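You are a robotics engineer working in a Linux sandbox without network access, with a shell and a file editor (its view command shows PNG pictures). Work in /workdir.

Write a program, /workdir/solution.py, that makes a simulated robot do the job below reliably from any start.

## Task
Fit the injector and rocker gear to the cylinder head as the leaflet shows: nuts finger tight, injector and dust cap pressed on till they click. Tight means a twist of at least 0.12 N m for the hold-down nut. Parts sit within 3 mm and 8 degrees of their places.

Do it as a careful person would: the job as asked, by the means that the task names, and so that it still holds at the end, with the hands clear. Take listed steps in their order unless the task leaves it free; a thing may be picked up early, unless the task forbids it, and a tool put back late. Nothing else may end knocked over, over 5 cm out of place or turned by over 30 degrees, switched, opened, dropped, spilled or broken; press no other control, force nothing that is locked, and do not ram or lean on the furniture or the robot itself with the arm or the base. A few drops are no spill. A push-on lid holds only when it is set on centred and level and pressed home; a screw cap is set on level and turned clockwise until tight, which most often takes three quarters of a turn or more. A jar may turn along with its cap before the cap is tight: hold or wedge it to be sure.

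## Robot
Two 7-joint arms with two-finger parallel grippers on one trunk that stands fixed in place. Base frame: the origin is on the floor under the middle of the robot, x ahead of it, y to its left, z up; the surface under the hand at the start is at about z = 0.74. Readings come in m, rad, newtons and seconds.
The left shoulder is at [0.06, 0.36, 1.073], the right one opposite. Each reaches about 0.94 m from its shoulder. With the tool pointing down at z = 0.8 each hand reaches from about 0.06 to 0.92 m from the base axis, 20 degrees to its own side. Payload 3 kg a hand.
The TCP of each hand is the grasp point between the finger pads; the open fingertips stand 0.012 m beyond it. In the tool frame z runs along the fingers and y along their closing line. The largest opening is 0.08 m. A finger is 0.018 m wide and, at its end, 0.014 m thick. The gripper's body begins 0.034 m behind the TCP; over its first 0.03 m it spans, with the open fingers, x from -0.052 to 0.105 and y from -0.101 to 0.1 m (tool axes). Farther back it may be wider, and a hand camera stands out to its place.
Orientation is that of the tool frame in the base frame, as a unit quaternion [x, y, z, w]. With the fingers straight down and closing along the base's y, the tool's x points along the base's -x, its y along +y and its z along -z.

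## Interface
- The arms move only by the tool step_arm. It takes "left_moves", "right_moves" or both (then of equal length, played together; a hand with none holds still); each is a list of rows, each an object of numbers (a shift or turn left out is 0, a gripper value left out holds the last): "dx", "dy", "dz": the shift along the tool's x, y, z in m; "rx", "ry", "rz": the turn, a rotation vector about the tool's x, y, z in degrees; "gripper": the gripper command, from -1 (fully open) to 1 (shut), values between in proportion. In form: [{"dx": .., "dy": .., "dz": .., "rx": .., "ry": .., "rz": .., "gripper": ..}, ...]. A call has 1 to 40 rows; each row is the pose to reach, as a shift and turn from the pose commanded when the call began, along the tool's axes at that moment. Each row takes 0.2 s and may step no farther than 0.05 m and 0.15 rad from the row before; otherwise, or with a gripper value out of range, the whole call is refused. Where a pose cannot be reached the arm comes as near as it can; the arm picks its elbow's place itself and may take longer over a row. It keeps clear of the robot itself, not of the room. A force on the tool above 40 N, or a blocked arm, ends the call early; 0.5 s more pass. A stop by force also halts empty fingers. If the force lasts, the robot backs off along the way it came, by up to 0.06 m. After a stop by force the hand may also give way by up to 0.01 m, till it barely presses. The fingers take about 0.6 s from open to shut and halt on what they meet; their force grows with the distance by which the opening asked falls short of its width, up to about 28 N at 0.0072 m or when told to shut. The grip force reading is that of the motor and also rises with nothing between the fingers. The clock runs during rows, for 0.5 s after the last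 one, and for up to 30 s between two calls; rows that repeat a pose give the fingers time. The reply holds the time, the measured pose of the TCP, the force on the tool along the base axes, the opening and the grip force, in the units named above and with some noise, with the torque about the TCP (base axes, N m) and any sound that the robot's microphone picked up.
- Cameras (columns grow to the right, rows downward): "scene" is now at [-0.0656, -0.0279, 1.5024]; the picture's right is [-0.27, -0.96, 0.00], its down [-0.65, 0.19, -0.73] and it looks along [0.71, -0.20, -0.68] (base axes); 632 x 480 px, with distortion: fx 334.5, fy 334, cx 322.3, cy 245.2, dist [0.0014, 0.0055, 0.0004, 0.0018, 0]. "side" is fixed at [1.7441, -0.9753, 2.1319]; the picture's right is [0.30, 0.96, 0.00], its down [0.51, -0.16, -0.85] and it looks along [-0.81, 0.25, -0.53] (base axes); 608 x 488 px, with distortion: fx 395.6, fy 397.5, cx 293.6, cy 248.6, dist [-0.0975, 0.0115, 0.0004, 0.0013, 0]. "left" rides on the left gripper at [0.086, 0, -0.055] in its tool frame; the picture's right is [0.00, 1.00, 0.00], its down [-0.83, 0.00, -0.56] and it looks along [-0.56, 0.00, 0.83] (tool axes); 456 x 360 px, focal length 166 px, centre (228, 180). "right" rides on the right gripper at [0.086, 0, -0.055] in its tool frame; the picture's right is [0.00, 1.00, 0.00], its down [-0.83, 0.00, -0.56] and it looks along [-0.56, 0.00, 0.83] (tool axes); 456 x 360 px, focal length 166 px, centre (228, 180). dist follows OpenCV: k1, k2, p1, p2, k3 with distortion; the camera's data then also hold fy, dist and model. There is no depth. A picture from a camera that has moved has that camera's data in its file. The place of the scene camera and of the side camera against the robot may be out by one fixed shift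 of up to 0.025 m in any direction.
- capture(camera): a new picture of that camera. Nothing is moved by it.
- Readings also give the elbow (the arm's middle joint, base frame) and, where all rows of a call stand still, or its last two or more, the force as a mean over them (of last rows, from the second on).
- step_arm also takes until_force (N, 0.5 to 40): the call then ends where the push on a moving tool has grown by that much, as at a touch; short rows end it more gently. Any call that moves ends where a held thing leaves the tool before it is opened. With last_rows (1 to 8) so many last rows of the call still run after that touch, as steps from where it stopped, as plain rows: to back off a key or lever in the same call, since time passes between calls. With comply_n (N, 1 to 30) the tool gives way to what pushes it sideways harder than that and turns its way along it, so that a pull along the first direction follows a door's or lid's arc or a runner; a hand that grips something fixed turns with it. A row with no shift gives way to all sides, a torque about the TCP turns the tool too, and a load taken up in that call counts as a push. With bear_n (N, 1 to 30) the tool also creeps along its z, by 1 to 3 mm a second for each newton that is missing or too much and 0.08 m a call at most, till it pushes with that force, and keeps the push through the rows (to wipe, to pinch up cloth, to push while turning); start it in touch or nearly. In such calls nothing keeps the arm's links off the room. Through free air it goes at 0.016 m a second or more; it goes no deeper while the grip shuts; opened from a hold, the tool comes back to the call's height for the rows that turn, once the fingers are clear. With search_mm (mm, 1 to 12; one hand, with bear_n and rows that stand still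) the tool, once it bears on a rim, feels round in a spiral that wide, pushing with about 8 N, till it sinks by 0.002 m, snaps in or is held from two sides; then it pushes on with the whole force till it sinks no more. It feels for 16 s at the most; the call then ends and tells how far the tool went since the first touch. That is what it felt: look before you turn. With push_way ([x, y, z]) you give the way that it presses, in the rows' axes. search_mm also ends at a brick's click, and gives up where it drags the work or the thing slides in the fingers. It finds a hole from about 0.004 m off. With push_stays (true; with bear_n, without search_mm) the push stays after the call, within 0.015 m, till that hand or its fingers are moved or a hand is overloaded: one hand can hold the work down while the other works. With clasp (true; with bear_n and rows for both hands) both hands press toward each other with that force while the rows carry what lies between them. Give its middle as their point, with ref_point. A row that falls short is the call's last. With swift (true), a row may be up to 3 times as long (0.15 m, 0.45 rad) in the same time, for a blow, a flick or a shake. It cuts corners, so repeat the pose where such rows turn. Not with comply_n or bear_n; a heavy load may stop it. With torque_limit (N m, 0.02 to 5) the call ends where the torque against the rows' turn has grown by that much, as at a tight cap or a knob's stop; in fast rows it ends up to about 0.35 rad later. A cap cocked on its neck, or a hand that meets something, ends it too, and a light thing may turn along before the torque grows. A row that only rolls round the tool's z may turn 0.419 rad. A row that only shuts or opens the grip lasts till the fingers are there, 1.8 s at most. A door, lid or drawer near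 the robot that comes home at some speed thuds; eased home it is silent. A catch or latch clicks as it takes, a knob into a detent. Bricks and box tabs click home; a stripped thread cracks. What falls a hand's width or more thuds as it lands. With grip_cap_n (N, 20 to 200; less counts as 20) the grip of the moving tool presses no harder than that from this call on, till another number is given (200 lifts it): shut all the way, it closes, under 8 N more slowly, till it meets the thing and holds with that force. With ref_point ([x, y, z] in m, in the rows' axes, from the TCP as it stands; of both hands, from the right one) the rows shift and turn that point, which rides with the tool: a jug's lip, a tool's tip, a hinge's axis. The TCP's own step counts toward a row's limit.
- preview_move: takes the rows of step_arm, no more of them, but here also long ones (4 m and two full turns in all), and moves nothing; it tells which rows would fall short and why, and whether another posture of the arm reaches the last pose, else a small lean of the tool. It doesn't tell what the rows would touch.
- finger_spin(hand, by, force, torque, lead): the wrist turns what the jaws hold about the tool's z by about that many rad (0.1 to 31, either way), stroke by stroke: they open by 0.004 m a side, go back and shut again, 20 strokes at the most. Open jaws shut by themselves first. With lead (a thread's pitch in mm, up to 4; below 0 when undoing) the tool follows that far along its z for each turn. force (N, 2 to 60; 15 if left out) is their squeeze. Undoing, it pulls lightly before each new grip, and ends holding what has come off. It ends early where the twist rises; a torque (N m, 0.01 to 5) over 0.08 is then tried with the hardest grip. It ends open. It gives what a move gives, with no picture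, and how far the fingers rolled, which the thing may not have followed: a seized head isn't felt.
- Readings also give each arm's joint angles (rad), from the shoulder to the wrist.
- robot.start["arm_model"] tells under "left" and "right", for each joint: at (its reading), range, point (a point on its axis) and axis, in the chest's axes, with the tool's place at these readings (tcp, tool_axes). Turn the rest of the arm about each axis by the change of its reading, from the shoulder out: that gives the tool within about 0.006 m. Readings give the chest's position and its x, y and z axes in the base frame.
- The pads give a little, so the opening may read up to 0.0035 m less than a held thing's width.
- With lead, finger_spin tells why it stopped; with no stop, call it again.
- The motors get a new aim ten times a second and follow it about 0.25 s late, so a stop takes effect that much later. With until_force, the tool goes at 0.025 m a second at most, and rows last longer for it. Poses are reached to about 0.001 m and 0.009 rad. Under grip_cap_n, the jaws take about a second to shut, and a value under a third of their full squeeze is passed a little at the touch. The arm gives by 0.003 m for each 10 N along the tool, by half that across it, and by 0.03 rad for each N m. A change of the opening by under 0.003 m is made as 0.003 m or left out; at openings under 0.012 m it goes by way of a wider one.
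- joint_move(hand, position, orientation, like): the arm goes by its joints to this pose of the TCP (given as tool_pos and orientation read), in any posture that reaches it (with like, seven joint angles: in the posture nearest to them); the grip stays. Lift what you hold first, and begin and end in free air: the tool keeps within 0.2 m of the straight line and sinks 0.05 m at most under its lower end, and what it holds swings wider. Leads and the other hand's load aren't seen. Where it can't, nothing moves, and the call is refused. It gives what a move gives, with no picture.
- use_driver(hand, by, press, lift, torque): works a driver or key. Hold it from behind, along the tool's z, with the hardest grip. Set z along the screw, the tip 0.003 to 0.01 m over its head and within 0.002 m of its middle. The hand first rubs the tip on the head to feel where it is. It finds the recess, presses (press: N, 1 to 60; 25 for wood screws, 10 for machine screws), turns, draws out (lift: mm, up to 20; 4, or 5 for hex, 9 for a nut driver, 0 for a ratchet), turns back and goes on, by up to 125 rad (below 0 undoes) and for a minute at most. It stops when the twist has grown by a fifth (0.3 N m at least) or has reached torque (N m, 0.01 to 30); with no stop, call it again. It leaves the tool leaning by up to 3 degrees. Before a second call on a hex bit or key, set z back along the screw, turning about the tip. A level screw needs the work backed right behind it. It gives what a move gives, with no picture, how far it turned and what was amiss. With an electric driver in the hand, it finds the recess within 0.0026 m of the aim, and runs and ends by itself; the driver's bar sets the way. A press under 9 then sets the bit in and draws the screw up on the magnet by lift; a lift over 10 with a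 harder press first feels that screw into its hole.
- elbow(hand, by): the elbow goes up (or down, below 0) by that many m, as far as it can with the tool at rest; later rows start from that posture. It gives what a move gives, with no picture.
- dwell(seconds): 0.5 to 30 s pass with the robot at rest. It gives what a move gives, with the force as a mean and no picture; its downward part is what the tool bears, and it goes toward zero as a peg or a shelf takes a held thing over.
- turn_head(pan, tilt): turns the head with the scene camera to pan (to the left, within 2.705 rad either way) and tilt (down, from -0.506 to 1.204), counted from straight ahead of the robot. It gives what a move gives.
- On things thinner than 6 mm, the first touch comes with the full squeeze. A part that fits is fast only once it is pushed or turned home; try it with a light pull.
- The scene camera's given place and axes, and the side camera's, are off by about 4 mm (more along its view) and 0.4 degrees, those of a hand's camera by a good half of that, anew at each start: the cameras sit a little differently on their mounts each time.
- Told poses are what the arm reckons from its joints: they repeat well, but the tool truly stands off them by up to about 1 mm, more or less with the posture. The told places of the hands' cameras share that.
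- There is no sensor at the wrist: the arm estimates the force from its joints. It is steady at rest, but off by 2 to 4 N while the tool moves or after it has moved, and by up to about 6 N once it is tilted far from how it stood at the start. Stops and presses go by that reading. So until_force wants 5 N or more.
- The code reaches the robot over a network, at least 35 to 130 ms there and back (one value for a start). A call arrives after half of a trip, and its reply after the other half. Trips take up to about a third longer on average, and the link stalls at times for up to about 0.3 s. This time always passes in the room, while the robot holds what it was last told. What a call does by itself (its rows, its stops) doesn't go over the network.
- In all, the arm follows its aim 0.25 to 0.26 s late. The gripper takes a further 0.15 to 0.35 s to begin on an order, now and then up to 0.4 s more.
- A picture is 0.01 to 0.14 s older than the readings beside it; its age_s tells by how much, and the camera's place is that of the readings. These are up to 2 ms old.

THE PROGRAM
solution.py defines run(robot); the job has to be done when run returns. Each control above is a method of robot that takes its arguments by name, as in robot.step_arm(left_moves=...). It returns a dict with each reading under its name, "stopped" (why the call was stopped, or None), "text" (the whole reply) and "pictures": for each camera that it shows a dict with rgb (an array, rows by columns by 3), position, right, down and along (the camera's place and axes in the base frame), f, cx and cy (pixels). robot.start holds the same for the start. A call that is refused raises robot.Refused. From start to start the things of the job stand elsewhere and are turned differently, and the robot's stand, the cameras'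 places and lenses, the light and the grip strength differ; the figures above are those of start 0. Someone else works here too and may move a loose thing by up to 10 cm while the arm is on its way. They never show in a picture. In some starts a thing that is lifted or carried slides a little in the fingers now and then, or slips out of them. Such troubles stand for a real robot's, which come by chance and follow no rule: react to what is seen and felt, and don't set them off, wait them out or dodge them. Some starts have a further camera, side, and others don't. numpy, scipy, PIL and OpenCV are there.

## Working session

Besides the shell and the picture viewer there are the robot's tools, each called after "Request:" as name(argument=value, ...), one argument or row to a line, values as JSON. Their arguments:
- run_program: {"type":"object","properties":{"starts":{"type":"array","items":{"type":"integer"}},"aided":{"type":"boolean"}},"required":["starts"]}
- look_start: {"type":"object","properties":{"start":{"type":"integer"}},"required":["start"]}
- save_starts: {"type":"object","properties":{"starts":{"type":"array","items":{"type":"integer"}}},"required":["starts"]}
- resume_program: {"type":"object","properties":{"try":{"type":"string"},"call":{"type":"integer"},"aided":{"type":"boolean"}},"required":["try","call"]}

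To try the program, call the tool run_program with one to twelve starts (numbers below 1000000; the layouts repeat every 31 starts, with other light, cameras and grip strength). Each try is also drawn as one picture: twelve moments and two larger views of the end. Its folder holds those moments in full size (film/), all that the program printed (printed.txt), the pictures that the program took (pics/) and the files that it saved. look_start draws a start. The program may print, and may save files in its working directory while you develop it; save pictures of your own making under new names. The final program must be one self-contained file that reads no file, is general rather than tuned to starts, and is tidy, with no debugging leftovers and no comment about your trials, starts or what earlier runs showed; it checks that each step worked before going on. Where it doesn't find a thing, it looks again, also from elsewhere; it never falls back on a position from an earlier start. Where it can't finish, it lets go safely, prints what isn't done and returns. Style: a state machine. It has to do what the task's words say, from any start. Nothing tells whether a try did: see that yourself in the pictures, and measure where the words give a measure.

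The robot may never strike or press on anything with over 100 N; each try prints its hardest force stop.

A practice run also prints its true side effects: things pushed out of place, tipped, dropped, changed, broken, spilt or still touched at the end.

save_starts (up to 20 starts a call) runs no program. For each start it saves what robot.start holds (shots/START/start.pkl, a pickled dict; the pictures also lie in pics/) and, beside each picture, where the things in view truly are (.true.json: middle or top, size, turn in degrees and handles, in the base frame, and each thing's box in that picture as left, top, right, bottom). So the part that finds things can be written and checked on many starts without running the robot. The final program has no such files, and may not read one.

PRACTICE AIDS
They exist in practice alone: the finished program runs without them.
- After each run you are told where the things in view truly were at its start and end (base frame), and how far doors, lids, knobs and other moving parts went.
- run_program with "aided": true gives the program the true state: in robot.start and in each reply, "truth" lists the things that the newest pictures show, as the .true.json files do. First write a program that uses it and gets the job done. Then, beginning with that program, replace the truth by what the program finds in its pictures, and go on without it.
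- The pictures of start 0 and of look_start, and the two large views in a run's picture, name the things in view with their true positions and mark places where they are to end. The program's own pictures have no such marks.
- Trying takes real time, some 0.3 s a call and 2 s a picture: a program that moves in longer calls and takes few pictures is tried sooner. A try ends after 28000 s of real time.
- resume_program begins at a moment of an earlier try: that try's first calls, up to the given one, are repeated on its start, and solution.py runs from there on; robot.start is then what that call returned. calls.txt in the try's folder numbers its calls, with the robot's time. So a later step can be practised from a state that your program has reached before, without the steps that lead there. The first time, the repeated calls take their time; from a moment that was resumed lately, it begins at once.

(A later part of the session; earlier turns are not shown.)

```bash
cd /workdir; cat src/35_atlas.py src/37_locate.py src/40_arm.py
```

```text
# ---------------------------------------------------------------- finding things on the table

class Atlas:
    """Pictures laid onto level planes over the table, in which the outlines of things are sought.

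    The things' middles lie within half of the centre, and they reach no farther than radius."""

    def __init__(self, views, bodies, centre, half, radius, cell=2.5 * MM):
        self.views, self.cell, self.layer, self.margin = views, cell, 1.6 * cell, int(radius / cell) + 1
        axes = [np.arange(c - h - radius, c + h + radius, cell, dtype=np.float32) for c, h in zip(centre, half)]
        self.places = np.stack(np.meshgrid(*axes, indexing="ij"), -1)
        self.middles = self.places[self.margin:-self.margin, self.margin:-self.margin]
        self.free = [view.free_pixels(bodies) for view in views]
        self.layers = {}

    def laid(self, height):
        """Each picture's colours on a level plane, and how much each cell of it is worth."""
        points = np.dstack([self.places, np.full(self.places.shape[:2], height, np.float32)])
        for view, free in zip(self.views, self.free):
            local = cv2.transform(points, inverse(view.camera)[:3])
            pixels = view.pixels(local).astype(np.float32)
            drop = view.camera[2, 3] - height
            sharpness = (drop / np.maximum(local[..., 2], 0.02) / np.linalg.norm(local, axis=2)) ** 2
            worth = cv2.remap(free, pixels, None, cv2.INTER_NEAREST) * (local[..., 2] > 0.03) * sharpness
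            if worth.any():
                yield cv2.remap(view.rgb, pixels, None, cv2.INTER_LINEAR), worth.astype(np.float32)

    def edges(self, layer):
        """The direction of the edges on a layer, as cosine and sine of twice their angle."""
        if layer not in self.layers:
            total, weight = np.zeros((2, *self.places.shape[:2]), np.float32), 0.5
            for colours, worth in self.laid(TABLE + layer * self.layer):
                tones = np.sqrt(colours + 10)
                along_x, along_y = (cv2.Sobel(tones, -1, *order) for order in ((0, 1), (1, 0)))
                xx, yy, xy = (cv2.transform(product, np.ones((1, 3)))
                              for product in (along_x ** 2, along_y ** 2, along_x * along_y))
                total += np.array([xx - yy, 2 * xy]) * (worth / (xx + yy + 25))
                weight = weight + worth
            self.layers[layer] = total / weight
        return self.layers[layer]

    def yellowness(self, height):
        """How much less blue than green a level plane shows, compared with most of it."""
        total, weight = np.zeros(self.places.shape[:2], np.float32), 0.3
        for colours, worth in self.laid(height):
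            tint = np.log((colours[..., 1] + 12) / (colours[..., 2] + 12))
            total += (tint - np.percentile(tint[worth > 0.1 * worth.max()], 60)) * worth
            weight = weight + worth
        return total / weight

    def summed(self, field, points, weights):
        """The weighted sum of the field over the points, as they are moved to each cell."""
        rows, columns = self.middles.shape[:2]
        total = np.zeros((rows, columns), np.float32)
        for (row, column), weight in zip(np.round(points[:, :2] / self.cell).astype(int) + self.margin, weights):
            cv2.scaleAdd(field[row:row + rows, column:column + columns], weight, total, total)
        return total

    def votes(self, shape, frame):
        """How well the shape's upper edges match the pictures if it is moved to each cell."""
        up = frame[2, :3]
        upper = shape.sharp & (np.maximum(shape.first @ up, shape.second @ up) > 0.45)
        points = carry(frame, shape.points[upper])
        across = shape.tangents[upper] @ frame[:2, :3].T
        angles, lengths = np.arctan2(across[:, 0], -across[:, 1]), shape.lengths[upper]
        layers = np.round((points[:, 2] - TABLE) / self.layer).astype(int)
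        return sum(self.summed(field, points[layers == layer], (lengths * wave(2 * angles))[layers == layer])
                   for layer in np.unique(layers)
                   for field, wave in zip(self.edges(layer), (np.cos, np.sin))) / lengths.sum()

    def best(self, frames, merit_of, count):
        """The merits and poses of the best places to which one of the frames can be moved."""
        merit = np.full(self.middles.shape[:2], -1, np.float32)
        which = np.zeros(merit.shape, int)
        for index, frame in enumerate(frames):
            votes = merit_of(frame)
            which[votes > merit] = index
            merit = np.maximum(merit, votes)
        size = 2 * int(12 * MM / self.cell) + 1
        tops = np.argwhere((merit >= cv2.dilate(merit, np.ones((size, size)))) & (merit > 0))
        tops = sorted(map(tuple, tops), key=lambda cell: -merit[cell])[:count]
        return [(merit[cell], shift(*self.middles[cell]) @ frames[which[cell]]) for cell in tops]

    def outlines(self, shape, headings, count=1, roll=0.0, floors=(TABLE,)):
        """The likeliest poses of a shape that lies, rolled by so much, on one of the floors."""
        rolled = spin(x=roll) @ shift(*-shape.middle)
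        lift = -carry(rolled, shape.corners)[:, 2].min()
        frames = [shift(z=floor + lift) @ spin(z=heading) @ rolled for floor in floors for heading in headings]
        return [frame for _, frame in self.best(frames, functools.partial(self.votes, shape), count)]

    def yellow_spots(self, count):
        """The middles of small yellow things."""
        def merit_of(frame):
            blurred = cv2.GaussianBlur(np.maximum(self.yellowness(frame[2, 3]), 0), (0, 0), 5 * MM / self.cell)
            return blurred[self.margin:-self.margin, self.margin:-self.margin]
        frames = [shift(z=TABLE + height * MM) for height in (7, 11, 15)]
        return [frame[:3, 3] for merit, frame in self.best(frames, merit_of, count) if merit > 0.08]

    def paper_edges(self, width, headings, count):
        """The poses of straight edges behind which the wood gives way to paper of that width."""
        paleness = -self.yellowness(TABLE)
        along = np.arange(-width / 2 - 0.04, width / 2 + 0.04, self.cell)
        strips = np.array([(x, y, 0) for x in np.array([-9, -5, 5, 9]) * MM for y in along])
        weights = np.sign(strips[:, 0]) * np.where(np.abs(strips[:, 1]) < width / 2, 1, -1) / len(along)
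        frames = [shift(z=TABLE) @ spin(z=heading) for heading in headings]
        edges = self.best(frames, lambda frame: self.summed(paleness, carry(frame, strips), weights), count)
        return [frame for _, frame in edges]


LOOSE = (4 * MM, 4 * MM, 3 * MM, 0.15, 0.15, 0.2)
LEANING = (4 * MM, 4 * MM, 1 * MM, 0.02, 0.02, 0.2)
LEVEL = (4 * MM, 4 * MM, 0.4 * MM, 0.002, 0.002, 0.2)
FLOORS = (TABLE, TABLE + BOARD)
LOOKALIKES = ((INJECTOR,), (PEDESTAL,), (CLAMP,), (LONG_ROCKER, SHORT_ROCKER), (BRIDGE,), (NUT, CAP))


def lookalikes(kind):
    return next(kinds for kinds in LOOKALIKES if kind in kinds)


def nearby(bodies, point, radius):
    return [(shape, frame) for shape, frame in bodies if shape.distance(carry(inverse(frame), [point]))[0] < radius]


def yellow_outline(view, point):
    """The convex outline of the yellow patch that lies nearest to the point in a picture."""
    pixel = view.project(point)
    radius = int(28 * MM * view.focal / np.linalg.norm(view.camera[:3, 3] - point))
    corner = np.round(pixel).astype(int) - radius
    if not view.shows(point[None])[0]:
        return None
    patch = cv2.getRectSubPix(view.smooth, (2 * radius + 1,) * 2, (corner + radius).astype(float))
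    tint = np.log((patch[..., 1] + 12) / (patch[..., 2] + 12))
    ground = np.percentile(np.r_[tint[0], tint[-1], tint[:, 0], tint[:, -1]], 75)
    contrast = np.percentile(tint, 97) - ground
    yellow = (tint > ground + max(0.35 * contrast, 0.12)).astype(np.uint8)
    outlines = [cv2.convexHull(contour)[:, 0] + corner
                for contour in cv2.findContours(yellow, cv2.RETR_EXTERNAL, cv2.CHAIN_APPROX_NONE)[0]]
    outlines = [outline.astype(np.float32) for outline in outlines]
    return min((outline for outline in outlines if cv2.contourArea(outline) > (0.35 * radius) ** 2),
               key=lambda outline: np.linalg.norm(centroid(outline) - pixel), default=None)


def centroid(outline):
    moments = cv2.moments(outline)
    return np.array([moments["m10"], moments["m01"]]) / moments["m00"]


def crossing(lines, height, firmly):
    """The point nearest to the lines of sight, held to about that height."""
    firmness = np.diag([1e-6, 1e-6, firmly]) + sum(np.eye(3) - np.outer(ray, ray) for _, ray in lines)
    return np.linalg.solve(firmness, firmly * height * UP + sum(eye - ray * (ray @ eye) for eye, ray in lines))


def settled(kind, frame, relief):
    """The pose in which a part comes to rest if it is let down from the given one."""
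    centre = carry(frame, kind.centre)
    points = carry(frame, kind.skin) - centre
    rest = linprog((1, 0, 0), -np.c_[np.ones(len(points)), points[:, :2]], points[:, 2] - relief.heights(points + centre),
                   bounds=((None, None), (-0.25, 0.25), (-0.25, 0.25))).x
    return pose((*centre[:2], rest[0]), (rest[2], -rest[1], 0)) @ shift(*-centre) @ frame


class Scene:
    """Close views of a place, with what is known to stand about it."""

    def __init__(self, views, point, bodies):
        self.views, self.point, self.bodies = views, point, nearby(bodies, point, 0.15)
        self.ground = Relief([body for body in self.bodies if body[0] in (HEAD, *BOARDS)])

    def fit(self, kind, frame, spread, reaches):
        return Fit(kind.shape, frame, self.views, spread, reaches, self.bodies)

    def credit(self, kind, fit):
        """The merit of a fit, less for one that floats over the ground or sinks into it."""
        skin = carry(fit.frame, kind.skin)
        floors = np.array([self.ground.heights(skin + (x, y, 0)) for x, y in circle(2 * MM, corners=4)])
        fault = max((skin[:, 2] - floors.max(0)).min(), (floors.min(0) - skin[:, 2]).max())
        return fit.merit / (1 + (max(fault - 1 * MM, 0) / (3 * MM)) ** 2)

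    def at_rest(self, kind, free):
        """The credit and the fit of the part as it would settle, unless the free fit is clearly better."""
        options = [(0.8 * self.credit(kind, free), free)]
        for aside in (0,) if kind.is_small else (0, -2 * MM, 2 * MM):
            frame = settled(kind, free.frame @ shift(y=aside), self.ground)
            rest = self.fit(kind, frame, LEVEL if lean_of(frame) < 0.01 else LEANING, (2.5, 2, 1.5))
            options.append((self.credit(kind, rest), rest))
        return max(options, key=lambda option: option[0])

    def follow(self, part):
        """The fit of a part that is thought to lie as it did."""
        kind, reaches = part.kind, (part.kind.reaches[0] + 2, *part.kind.reaches, 1.5)
        if kind is INJECTOR and lean_of(part.frame) < 0.5:
            return self.fit(kind, part.frame, (3 * MM, 3 * MM, 1.5 * MM, 0.02, 0.02, 1e-4), reaches)
        spread = LEVEL if lean_of(part.frame) < 0.01 else LEANING
        return self.at_rest(kind, self.fit(kind, part.frame, spread, reaches))[1]

    def recognise(self, kinds):
        """Which of the kinds lies here, and the fit that tells how."""
        guesses = [guess for kind in kinds for guess in self.small_guesses(kind)] if kinds[0].is_small \
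            else self.large_guesses(kinds)
        rough = [(odds, kind, self.fit(kind, frame, spread, kind.reaches)) for kind, frame, spread, odds in guesses]
        rough.sort(key=lambda option: -option[0] * self.credit(*option[1:]))
        best = (0, None, None)
        for odds, kind, fit in rough[:5]:
            credit, fit = self.at_rest(kind, fit)
            if credit * odds > best[0]:
                best = (credit * odds, kind, fit)
        return best[1:]

    def small_guesses(self, kind):
        """The ways in which a nut or a cap may stand, lie or lean on an edge."""
        outlines = [(view, yellow_outline(view, self.point)) for view in self.views]
        lines = [(view.camera[:3, 3], view.rays(centroid(outline))[0])
                 for view, outline in outlines if outline is not None]
        if not lines:
            return
        middle, headings = crossing(lines, self.point[2], 0.02), range(0, 360, 30)
        leans = [(0, 0, 1.0), (180, 0, 0.75)] + [(103 if kind is NUT else 90, heading, 0.9) for heading in headings]
        if np.ptp(self.ground.heights(middle + np.c_[circle(10 * MM), np.zeros(32)])) > 3 * MM:
            leans += [(33, heading, 1.0) for heading in headings]
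        for (lean, heading, odds), turn in itertools.product(leans, (0, 20, 40) if kind is NUT else (0,)):
            attitude = spin(z=heading * DEG) @ spin(x=lean * DEG) @ spin(z=turn * DEG) @ shift(*-kind.shape.middle)
            height = middle[2] - self.ground.headroom(middle + carry(attitude, kind.skin) * (0.7, 0.7, 1), 0)
            spread = (*LEANING[:3], *LOOSE[3:]) if lean % 180 else LEVEL
            yield kind, pose(crossing(lines, height, 100)) @ attitude, spread, odds

    def large_guesses(self, kinds):
        """The ways in which one of the larger parts may lie, by the outlines that show."""
        screens = [body for body in self.bodies if body[0] not in BOARDS]
        atlas = Atlas(self.views, screens, self.point[:2], (0.03, 0.03), 0.075, 1.5 * MM)
        for roll in kinds[0].rolls:
            headings = np.arange(0, 2 * np.pi if roll else kinds[0].period, 6 * DEG)
            frames = [frame for kind in kinds for frame in atlas.outlines(kind.shape, headings, 2, roll, FLOORS)]
            for kind, frame in itertools.product(kinds, frames):
                for start in (frame, settled(kind, frame, self.ground)):
                    yield kind, start, LOOSE, 0.5 if roll else 1.0


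def calibrated_head(head, views):
    """Fits the mount of the camera that took the views, together with the head's pose."""
    mount, results = views[0].mount, []
    for offset in np.vstack([np.zeros(3), 4 * MM * np.eye(3), -4 * MM * np.eye(3)]):
        mount[:] = shift(*offset) @ CAMERA_MOUNT
        fit = Fit(HEAD, head, views, (5 * MM, 5 * MM, 0.5 * MM, 0.001, 0.001, 0.03),
                  (10, 8, 6, 4, 3, 2, 1.5, 1.5), mount_spread=(3 * MM,) * 3 + (0.005,) * 3)
        results.append((fit.support, fit.frame, mount.copy()))
    support, head, mount[:] = max(results, key=lambda result: result[0])
    return head, support


# ---------------------------------------------------------------- the arms

WIDEST = 0.08
FINGERTIP = 12 * MM
THREAD_PITCH = 1.5 * MM
NUT_TWIST = 0.2
BODY_SKIN = np.vstack([solid.skin(6 * MM) for solid in (
    box(-20, 20, -102, 102, -50, -34), box(-31, 31, -102, 102, -110, -50), box(-52, -28, -16, 16, -85, -43),
    box(72, 107, -13, 13, -85, -46), box(25, 80, -13, 13, -100, -62))])
WRIST_SKIN = rod(100, -270, -110, corners=16).skin(15 * MM)
FOREARM_SKIN = rod(120, -60, 300, corners=16).skin(15 * MM)


class Setback(Exception):
    """Something did not go as planned; the job recovers from it and may name the state to resume in."""

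    def __init__(self, reason, resume=None):
        super().__init__(reason)
        self.resume = resume


@functools.lru_cache(maxsize=None)
def finger_skin(millimetres):
    return np.vstack([solid.skin(2.5 * MM) for solid in finger_solids(millimetres * MM)])


class Link:
    """The robot, with its latest readings."""

    def __init__(self, robot):
        self.robot, self.readings, self.snaps = robot, dict(robot.start), 0

    def call(self, control, **arguments):
        try:
            reply = getattr(self.robot, control)(**arguments)
        except self.robot.Refused as refusal:
            raise Setback(f"{control} was refused: {refusal}") from refusal
        self.readings.update(reply)
        self.snaps += any(sound in str(reply.get("heard")) for sound in ("snap", "click"))
        return reply


class Arm:
    """One arm with its gripper and hand camera.

    Its aim is the pose last commanded, and its clarity the support that this camera gives to a true fit."""

    def __init__(self, link, name):
        self.link, self.name, self.side = link, name, 1 if name == "left" else -1
        self.shoulder = np.array(link.readings["chest position"]) + (0.06, 0.36 * self.side, 0)
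        self.rest = pose((0.36, 0.52 * self.side, TABLE + 0.4)) @ DOWN
        self.mount = CAMERA_MOUNT.copy()
        self.camera_offsets = []
        self.head, self.clarity = None, None
        self.aim = self.tool

    def reading(self, name):
        return self.link.readings[f"{self.name}_{name}"]

    @property
    def tool(self):
        return pose(self.reading("tool_pos"), Rotation.from_quat(self.reading("orientation")).as_matrix())

    @property
    def opening(self):
        return self.reading("width")

    def look(self):
        self.link.call("dwell", seconds=0.5)
        picture = self.link.call("capture", camera=self.name)["pictures"][self.name]
        view = View(picture, self.opening, self.mount)
        self.camera_offsets.append(view.tool[:3, 3] - self.tool[:3, 3])
        view.tool[:3, 3] -= np.median(self.camera_offsets, axis=0)
        return view

    # What the arm can reach

    def attitude(self, tool):
        """The tool's lean as a rotation vector, its heading, and that heading from the wrist's middle."""
        lean = swing(-UP, tool[:3, 2])
        outward = tool[:3, 3] - 0.2 * tool[:3, 2] - self.shoulder
        middle = np.arctan2(outward[1], outward[0]) - self.side * np.pi / 4
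        roll = wrap(yaw_of(spin(*-lean) @ tool @ DOWN) - middle)
        return lean, middle + roll, roll

    def wrist(self, tool):
        flange = tool[:3, 3] - 0.207 * tool[:3, 2]
        inward = self.shoulder - flange
        return flange + 0.088 * unit(inward - tool[:3, 2] * (inward @ tool[:3, 2]))

    def strain(self, tool):
        """Nought for an easy pose, growing toward the arm's limits and infinite beyond them."""
        lean, _, roll = self.attitude(tool)
        stretch = np.linalg.norm(self.wrist(tool) - self.shoulder)
        lean, across = np.linalg.norm(lean), -self.side * tool[1, 3]
        if not 0.24 < stretch < 0.713 or abs(roll) > 2.6 or lean > 52 * DEG or across > 0.36:
            return np.inf
        return (max(stretch - 0.66, 0) / 0.05) ** 2 + (roll / 2.4) ** 4 + (lean / 0.6) ** 2 + 2 * max(across, 0)

    def forearm(self, tool):
        """Points on the wrist and on the forearm, whose elbow stands above its line to the shoulder."""
        wrist = self.wrist(tool)
        link = pose(wrist, swing(UP, unit(self.shoulder - wrist)))
        return np.vstack([carry(tool, WRIST_SKIN), carry(link, FOREARM_SKIN)])

    # Moving

    def between(self, start, goal, step=0.045, turn=0.13):
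        """Poses from start to goal that keep the wrist's roll within its range."""
        (lean0, heading0, _), (lean1, heading1, _) = self.attitude(start), self.attitude(goal)
        angle = np.linalg.norm(lean1 - lean0) + abs(heading1 - heading0)
        count = int(max(gap(start, goal) / step, angle / turn)) + 1
        return [pose(start[:3, 3] + t * (goal[:3, 3] - start[:3, 3]), lean0 + t * (lean1 - lean0))
                @ spin(z=heading0 + t * (heading1 - heading0)) @ DOWN
                for t in np.arange(1, count + 1) / count]

    def play(self, poses, opening=None, **options):
        """Plays one row for each pose, and tells why the arm stopped early, if it did."""
        back, rows = inverse(self.aim), []
        for target in poses:
            change = back @ target
            values = np.r_[change[:3, 3], turn_of(change) / DEG].tolist()
            rows.append(dict(zip(("dx", "dy", "dz", "rx", "ry", "rz"), values)))
            if opening is not None:
                rows[-1]["gripper"] = float(1 - 2 * np.clip(opening / WIDEST, 0, 1))
        stopped = self.link.call("step_arm", **{f"{self.name}_moves": rows}, **options)["stopped"]
        self.aim = poses[-1] if self.is_at(poses[-1], 2.5 * MM) and not stopped else self.tool
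        return stopped

    def move(self, *goals, opening=None, step=0.045):
        """Moves through free air."""
        legs = zip((self.aim,) + goals, goals)
        poses = [target for start, goal in legs for target in self.between(start, goal, step)]
        for first in range(0, len(poses), 20):
            chunk = poses[first:first + 20]
            stopped = self.play(chunk, opening)
            if not stopped and not self.is_at(chunk[-1], 2.5 * MM):
                stopped = self.play(self.between(self.aim, chunk[-1], step)[:20])
            if stopped or not self.is_at(chunk[-1], 8 * MM if chunk[-1] is poses[-1] else 25 * MM):
                raise Setback(f"the {self.name} arm did not get there ({stopped or 'it fell short'})")

    def is_at(self, goal, within):
        return is_near(self.tool, goal, within, 14 * within)

    def settle(self, goal):
        """Moves to a goal in free air, and works off most of what the arm lags."""
        self.move(goal, step=0.02)
        for _ in range(2):
            if not self.is_at(goal, 0.55 * MM):
                lag = np.r_[self.tool[:3, 3] - self.aim[:3, 3], turn_of(self.tool @ inverse(self.aim))]
                self.aim = nudged(self.aim, 0.6 * lag)
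                self.move(goal)

    def feel(self, goal, force=9):
        """Moves slowly toward the goal, until it is there or is stopped twice; tells whether it is there."""
        for _ in range(2):
            if not self.play(self.between(self.aim, goal, 5 * MM)[:40], until_force=force) \
                    or self.is_at(goal, 1.5 * MM):
                break
        return self.is_at(goal, 2.5 * MM)

    def bear(self, force, rows, **options):
        """Presses straight down with that force."""
        self.play([self.aim] * rows, bear_n=force, push_way=(-self.tool[2, :3]).tolist(), **options)
        self.aim = self.tool

    def twirl(self, angle):
        """Turns a nut on by that angle. Tells how far the fingers rolled, and whether the nut is tight."""
        reply = self.link.call("finger_spin", hand=self.name, by=angle, force=15, torque=NUT_TWIST,
                               lead=THREAD_PITCH / MM)
        self.aim = self.tool
        return reply.get("fingers rolled", 0), "torque asked" in str(reply["stopped"])

    def grip(self, opening):
        """Drives the fingers to that opening, lifting them a little if they jam on the way."""
        for lift in (0, 1.5 * MM):
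            if not self.play([raised(self.aim, lift)], opening):
                return
        raise Setback(f"the {self.name} fingers are jammed")
```

```bash
cd /workdir; cat src/50_plan.py src/55_bench.py
```

```text
# ---------------------------------------------------------------- free space and grips

NO_LOAD = np.zeros((0, 3))


class Relief:
    """The height of everything on the table, millimetre by millimetre."""

    CORNER = np.array([0.0, -1.05])
    CELLS = (1300, 1900)

    def __init__(self, bodies, floor=TABLE):
        heights = np.full(self.CELLS, floor, np.float32)
        for shape, frame in bodies:
            for solid in shape.solids + shape.guards:
                self.stamp(heights, solid.moved(frame))
        self.grown = {0: heights}

    def cells(self, points):
        return np.clip(np.round((points[:, :2] - self.CORNER) / MM).astype(int), 0, np.subtract(self.CELLS, 1))

    def stamp(self, heights, solid):
        cells = self.cells(solid.corners)
        low, high = cells.min(0), cells.max(0) + 1
        covered = np.zeros(high - low, np.uint8)
        cv2.fillConvexPoly(covered, cv2.convexHull((cells - low)[:, ::-1].astype(np.int32)), 1)
        inside = np.argwhere(covered) + low
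        index = tuple(inside.T)
        heights[index] = np.maximum(heights[index], solid.top(inside * MM + self.CORNER))

    def heights(self, points, margin=0):
        """The height of the highest thing within margin millimetres beside each point."""
        if margin not in self.grown:
            form = cv2.MORPH_ELLIPSE if margin < 7 else cv2.MORPH_RECT
            self.grown[margin] = cv2.dilate(self.grown[0], cv2.getStructuringElement(form, (2 * margin + 1,) * 2))
        return self.grown[margin][tuple(self.cells(points).T)]

    def headroom(self, points, margin):
        return (points[:, 2] - self.heights(points, margin)).min()

    def crowding(self, arm, tool, opening):
        """Nought where the hand has ample room, more where it is tight, infinite where it collides."""
        fingers, body = carry(tool, finger_skin(round(opening / MM))), carry(tool, BODY_SKIN)
        if (self.headroom(fingers, 1) < 1.7 * MM or self.headroom(body, 4) < 2.5 * MM
                or self.headroom(arm.forearm(tool), 15) < 10 * MM):
            return np.inf
        return (1.0 * (self.headroom(fingers, 3) < 1 * MM) + 0.3 * (self.headroom(fingers, 6) < 1 * MM)
                + 0.5 * (self.headroom(body, 10) < 6 * MM))

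    def shortfall(self, arm, tool, opening, load):
        """How much higher the hand and its load must be to travel safely."""
        hand = carry(tool, np.vstack([finger_skin(round(opening / MM))[::3], BODY_SKIN, load]))
        return 12 * MM - self.headroom(np.vstack([hand, arm.forearm(tool)]), 15)


class Grip:
    """How a part sits in a hand. The fingertips reach by depth past the pinch; tool is in the part's frame."""

    def __init__(self, pinch, flip, pitch, depth):
        self.width, self.pitch, self.depth = pinch.width, pitch, depth
        self.firm = pinch.firm and depth > 1 * MM
        self.contact = pinch.frame @ spin(z=flip) @ DOWN @ spin(y=pitch)
        self.tool = self.contact @ shift(z=depth - FINGERTIP)
        self.cost = pinch.cost + min(abs(pitch) / (25 * DEG), 1.5) + (3.2 * MM - depth) / (3 * MM)


@functools.lru_cache(maxsize=None)
def grips_for(kind):
    """The grips in which the fingers touch the part at the pinch alone."""
    pitches = (0, 4, 12, 24, 35, 45) + ((56, 66, 78, 90, 103, 135, 155) if kind.is_small else ())
    flips = (0, np.pi) if kind.period > np.pi else (0,)
    grips = [Grip(pinch, flip, pitch * DEG, depth * MM)
             for pinch, flip, depth in itertools.product(kind.pinches, flips, (3.2, 1.2, -1))
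             for pitch in sorted({*pitches, *np.negative(pitches)})]
    return [grip for grip in grips if clears(kind, grip.tool, grip.width + 2 * MM, 0)]


def clears(kind, tool, opening, margin):
    hand = np.vstack([finger_skin(round(opening / MM)), BODY_SKIN[BODY_SKIN[:, 2] > -55 * MM]])
    return kind.shape.distance(carry(tool, hand)).min() > margin


class Approach:
    """How the open hand stands to a grip before it shuts; shutting then draws the part into that grip."""

    def __init__(self, spare, roll, twist, aside):
        self.spare, self.roll, self.twist, self.aside = spare * MM, roll * DEG, twist * DEG, aside
        self.cost = (12 - spare) / 10 + abs(roll) / 6 + abs(twist) / 12 + 2.5 * abs(aside)

    def stance(self, kind, grip):
        """The tool's pose in the part's frame, and the opening."""
        needed = grip.width + self.spare + 14 * MM * abs(np.sin(self.roll))
        if kind.is_small:
            needed += 7 * MM * abs(np.sin(self.twist))
        else:
            needed = needed / np.cos(self.twist) + 20 * MM * abs(np.tan(self.twist))
        aside = self.aside * max(WIDEST - needed, 0) / 2
        contact = pose(grip.contact[:3, 3]) @ spin(z=self.twist) @ pose(turn=grip.contact[:3, :3]) @ spin(x=self.roll)
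        return contact @ shift(0, aside, grip.depth - FINGERTIP), min(needed + 2 * abs(aside), WIDEST)


APPROACHES = [Approach(*values) for values in itertools.product(
    (12, 6), (0, 10, -10, 20, -20), (0, 14, -14, 28, -28, 45, -45, 58, -58), (0, 1, -1))]


class Plan:
    """One way to move a part: the arm, the open tool's pose in the part's frame, the grip and where it goes.

    The target is a seat in the head's frame, or else a stopover on the table."""

    def __init__(self, part, arm, stance, opening, grip, cost, target, to_seat):
        self.part, self.arm, self.stance, self.opening, self.grip = part, arm, stance, opening, grip
        self.cost, self.target, self.to_seat = cost, target, to_seat

    @property
    def pick(self):
        return self.part.frame @ self.stance

    @property
    def hover(self):
        """Where the open hand waits, with its fingertips just over the part."""
        top = carry(self.part.frame, self.part.kind.shape.corners)[:, 2].max()
        tips = carry(self.pick, finger_skin(round(self.opening / MM)))[:, 2].min()
        return withdrawn(self.pick, top - tips + 14 * MM)


class Planner:
    """Finds the easiest way to bring a part to its seat, or to a better place on the table first."""

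    DETOUR, DEAREST = 5.0, 45.0

    def __init__(self, arms, part, step, relief, shunned=()):
        self.arms, self.part, self.kind, self.step, self.relief = arms, part, part.kind, step, relief
        self.shunned = shunned
        self.seating, self.ending = functools.cache(self.seating), functools.cache(self.ending)

    def best(self, limit):
        best = None
        options = [(grip.cost + approach.cost, grip, approach) for grip in grips_for(self.kind)
                   for approach in APPROACHES if abs(approach.twist) <= self.kind.period / 2]
        for cost, grip, approach in sorted(options, key=lambda option: option[0]):
            if cost >= limit:
                break
            for plan in self.plans(grip, approach, lambda: limit):
                best, limit = plan, plan.cost
        return best

    def plans(self, grip, approach, limit):
        stance, opening = approach.stance(self.kind, grip)
        for turned in self.kind.turns @ stance:
            pick = self.part.frame @ turned
            if pick[2, 2] > -0.6 or abs(pick[2, 1]) > 0.45:
                continue
            for arm in self.arms:
                end_cost, target, to_seat = self.ending(arm, grip, approach.cost < 2.4)
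                cost = grip.cost + approach.cost + end_cost
                if cost < limit():
                    cost += arm.strain(pick) + arm.strain(withdrawn(pick, 0.05))
                if cost < limit():
                    cost += self.relief.crowding(arm, pick, opening)
                    cost += 4 * sum(is_near(pick, failed, 8 * MM, 15 * DEG) for failed in self.shunned)
                if cost < limit() and self.relief.crowding(arm, withdrawn(pick, 0.03), opening) < np.inf \
                        and clears(self.kind, stance, opening, 1.5 * MM):
                    yield Plan(self.part, arm, turned, opening, grip, cost, target, to_seat)

    def ending(self, arm, grip, may_seat):
        """The cost of all that follows the grip, the part's next pose, and whether that is its seat."""
        cost, seat = self.seating(arm, grip) if may_seat else (np.inf, None)
        if cost < self.DETOUR:
            return cost, seat, True
        return min((cost, seat, True), (*self.setting_down(arm, grip), False), key=lambda option: option[0])

    def seating(self, arm, grip):
        """The cost of seating the part with this grip, and its turn on the seat in the head's frame."""
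        step, best = self.step, (np.inf, None)
        if abs(grip.pitch) > (5 if step.finish else 25) * DEG or not grip.firm:
            return best
        for seat in step.seat @ self.kind.turns:
            tool = raised(arm.head @ seat @ grip.tool, 0 if step.finish else step.rest)
            cost = arm.strain(tool) + arm.strain(raised(tool, step.entry + 0.008)) + 3 * bool(step.finish and grip.pitch)
            if cost < best[0]:
                cost += self.relief.crowding(arm, tool, grip.width + 5 * MM)
                best = min(best, (cost, seat), key=lambda option: option[0])
        return best

    def setting_down(self, arm, grip):
        """The cost and pose of a stopover. A small part let go at a tilt falls upright or onto its side."""
        best = (np.inf, None)
        for tilt, extra in ((0, 0), (20, 1), (32, 3), (90, 12), (108, 12)) if self.kind.is_small else ((0, 0),):
            if abs(abs(grip.pitch) - tilt * DEG) > 50 * DEG or (tilt and abs(grip.pitch) < 30 * DEG):
                continue
            tipped = spin(y=-np.sign(grip.pitch) * tilt * DEG)
            tipped = raised(tipped, -carry(tipped, self.kind.shape.corners)[:, 2].min())
            if carry(tipped @ grip.tool, BODY_SKIN)[:, 2].min() < 2 * MM:
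                continue
            for onward, frame in self.stopovers:
                cost, tool = onward + extra + self.DETOUR, frame @ tipped @ grip.tool
                if cost < best[0]:
                    cost += 2 * arm.strain(tool)
                if cost < best[0]:
                    cost += self.relief.crowding(arm, raised(tool, 1 * MM), grip.width + 8 * MM)
                    best = min(best, (cost, frame @ tipped), key=lambda option: option[0])
        return best

    def stopovers(self):
        """Poses on roomy spots of the table, each with the cost of going on to the seat from there."""
        head, radius = self.arms[0].head[:3, 3], round(self.kind.size.max() / MM / 2) + 22
        spots = np.array([head + (x, y, 0) for x in np.arange(-0.24, 0.13, 0.03) for y in np.arange(-0.48, 0.49, 0.04)])
        spots = spots[(self.relief.heights(spots, radius) < TABLE + MM) & (self.relief.heights(spots, 110) < TABLE + 0.06)]
        spots = sorted(spots, key=lambda spot: max(np.linalg.norm(spot - arm.shoulder) for arm in self.arms))
        onward = sorted(((grip.cost + self.seating(arm, grip)[0], arm, grip) for arm in self.arms
                         for grip in grips_for(self.kind)), key=lambda option: option[0])[:4]
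        poses = []
        for (x, y, _), heading in itertools.product(spots[:12:3] + spots[12::8], np.arange(0, 360, 30) * DEG):
            frame = shift(x, y, TABLE) @ spin(z=heading) @ shift(*-self.kind.shape.middle[:2])
            poses.append((min(cost + 2 * arm.strain(frame @ turn @ grip.tool) for cost, arm, grip in onward
                              for turn in self.kind.turns[::len(self.kind.turns) // 3 or 1]), frame))
        return sorted(poses, key=lambda option: option[0])[:60]


def route(arm, goal, relief, opening, load):
    """Poses from the tool to the goal that pass over all that stands between them."""
    line = [arm.aim] + arm.between(arm.aim, goal, 14 * MM, 0.042)
    heights = np.array([tool[2, 3] for tool in line])
    needed = heights + np.maximum([relief.shortfall(arm, tool, opening, load) for tool in line], 0)
    arch = np.minimum(np.maximum.accumulate(needed), np.maximum.accumulate(needed[::-1])[::-1])
    stops = sorted({*range(0, len(line), 3), len(line) - 1})
    return [raised(line[k], arch[max(k - 2, 0):k + 3].max() - heights[k]) for k in stops] + [goal]


def vantages(arm, point, radius, relief, bodies):
    """The cost of two tool poses from which the camera sees all about the point, close up and from two sides."""
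    options = []
    for heading, lean, slant, spare in itertools.product(np.arange(0, 360, 30) * DEG, np.array([0, -20, -35, 20]) * DEG,
                                                         np.array([3, 18, 30, 42]) * DEG, (0, 0.035, 0.08, 0.14, 0.2)):
        distance, attitude = 0.11 + radius + spare, spin(z=heading) @ spin(y=lean) @ DOWN
        if slant - radius / distance > -8 * DEG:
            ray = attitude[:3, :3] @ (-np.sin(slant), 0, np.cos(slant))
            tool = shift(*point - distance * ray) @ attitude @ shift(*-CAMERA_MOUNT[:3, 3])
            options.append((arm.strain(tool) + 20 * spare + 4 * max(0.7 + ray[2], 0), tool, ray))
    around = point + np.c_[circle(0.6 * radius, corners=5), np.zeros(5)]

    def first_free(candidates):
        for cost, tool, ray in sorted(candidates, key=lambda option: option[0]):
            if cost == np.inf:
                break
            eye = (tool @ CAMERA_MOUNT)[:3, 3]
            if relief.shortfall(arm, tool, WIDEST, NO_LOAD) <= 0 and not any(
                    shape.hides(carry(inverse(frame), eye), carry(inverse(frame), around), 0).sum() > 1
                    for shape, frame in bodies):
                return cost, tool, ray
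        return np.inf, None, None

    cost, first, sight = first_free(options)
    if first is None:
        return np.inf, []
    more, second, _ = first_free([(cost + np.linalg.norm(turn_of(inverse(first) @ tool)) + 8 * (ray @ sight > 0.87), tool, ray)
                                  for cost, tool, ray in options if ray @ sight < 0.96])
    return (cost + 20, [first]) if second is None else (cost + more, [first, second])


# ---------------------------------------------------------------- what is known of the table

FLAT = (5 * MM, 5 * MM, 0.7 * MM, 0.001, 0.001, 0.05)
HEADINGS = np.arange(-42, 43, 3) * DEG
TUBE_ON_BOARD = shift(50 * MM, 55 * MM)


class Bench:
    """The head, the fixtures, the loose parts, the parts that are fitted and the steps still to do."""

    def __init__(self):
        self.head, self.fixtures, self.parts, self.seated = None, {}, [], []
        self.steps = list(STEPS)

    def bodies(self, but=None, head=None):
        """All that stands on the table, as shapes with their poses."""
        if self.head is None:
            return []
        head = self.head if head is None else head
        return ([(HEAD, head), *self.fixtures.items()] + [(step.kind.shape, head @ seat) for step, seat in self.seated]
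                + [(part.kind.shape, part.frame) for part in self.parts if part is not but])

    def missing(self):
        """The kinds of part of which too few have been found."""
        known, needed = [part.kind for part in self.parts], [step.kind for step in self.steps]
        return {kind for kind in needed if needed.count(kind) > known.count(kind)}

    def airspace(self, but=None):
        """The relief for moving about, which allows for parts that have not been found yet."""
        unseen = [BOARD + min(kind.size[2], PEDESTAL.size[2]) for kind in self.missing()]
        return Relief(self.bodies(but), TABLE + max(unseen, default=0))

    def is_taken(self, point):
        """Whether a known part lies at the point."""
        return any(part.kind.shape.distance(carry(inverse(part.frame), [point]))[0] < 3 * MM for part in self.parts)

    def atlas(self, views, radius, near=0.3, floors=BOARDS):
        """An atlas of the table, without the known bodies but for those that things may lie on."""
        screens = [body for body in self.bodies() if body[0] not in floors]
        return Atlas(views, screens, ((near + 1.02) / 2, self.head[1, 3]), ((1.02 - near) / 2, 0.59), radius)

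    def find_head(self, views):
        frames = Atlas(views, (), (0.68, -0.13), (0.2, 0.42), 0.16).outlines(HEAD, HEADINGS[::2], 3)
        fit = max((Fit(HEAD, frame, views, FLAT, (4, 3, 2, 1.5)) for frame in frames), key=lambda fit: fit.support)
        if fit.support < 0.15:
            raise Setback("the cylinder head was not found")
        self.head = fit.frame

    def find_fixtures(self, views):
        """Finds the kit boards, the tube that holds the injector and the leaflet."""
        self.fixtures = {}
        for shape in (ROCKER_BOARD, INJECTOR_BOARD, LEAFLET):
            if shape is LEAFLET:
                frames = self.atlas(views, 0.26, 0.5, ()).paper_edges(np.ptp(shape.corners[:, 1]), HEADINGS, 6)
            else:
                frames = [frame for frame in self.atlas(views, 0.16).outlines(shape, HEADINGS, 3)
                          if all(gap(frame, other) > 0.15 for other in self.fixtures.values())]
            fits = [Fit(shape, frame, views, FLAT, (6, 4, 3, 2, 1.5), self.bodies()) for frame in frames]
            if not fits:
                raise Setback("the kit boards and the leaflet were not all found")
            self.fixtures[shape] = max(fits, key=lambda fit: fit.support).frame
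        self.fixtures[TUBE] = self.fixtures[INJECTOR_BOARD] @ TUBE_ON_BOARD

    def leads(self, views, kinds):
        """The points where parts of these kinds may lie, the likeliest first."""
        if kinds[0].is_small:
            return self.atlas(views, 0.02).yellow_spots(8)
        atlas, found = self.atlas(views, 0.085), []
        for kind in self.missing() & set(kinds):
            frames = atlas.outlines(kind.shape, np.arange(0, kind.period, 7.5 * DEG), 5, 0, FLOORS)
            found += [(rank, *carry(frame, kind.shape.middle)) for rank, frame in enumerate(frames)]
        return [np.array(point) for _, *point in sorted(found)]
```

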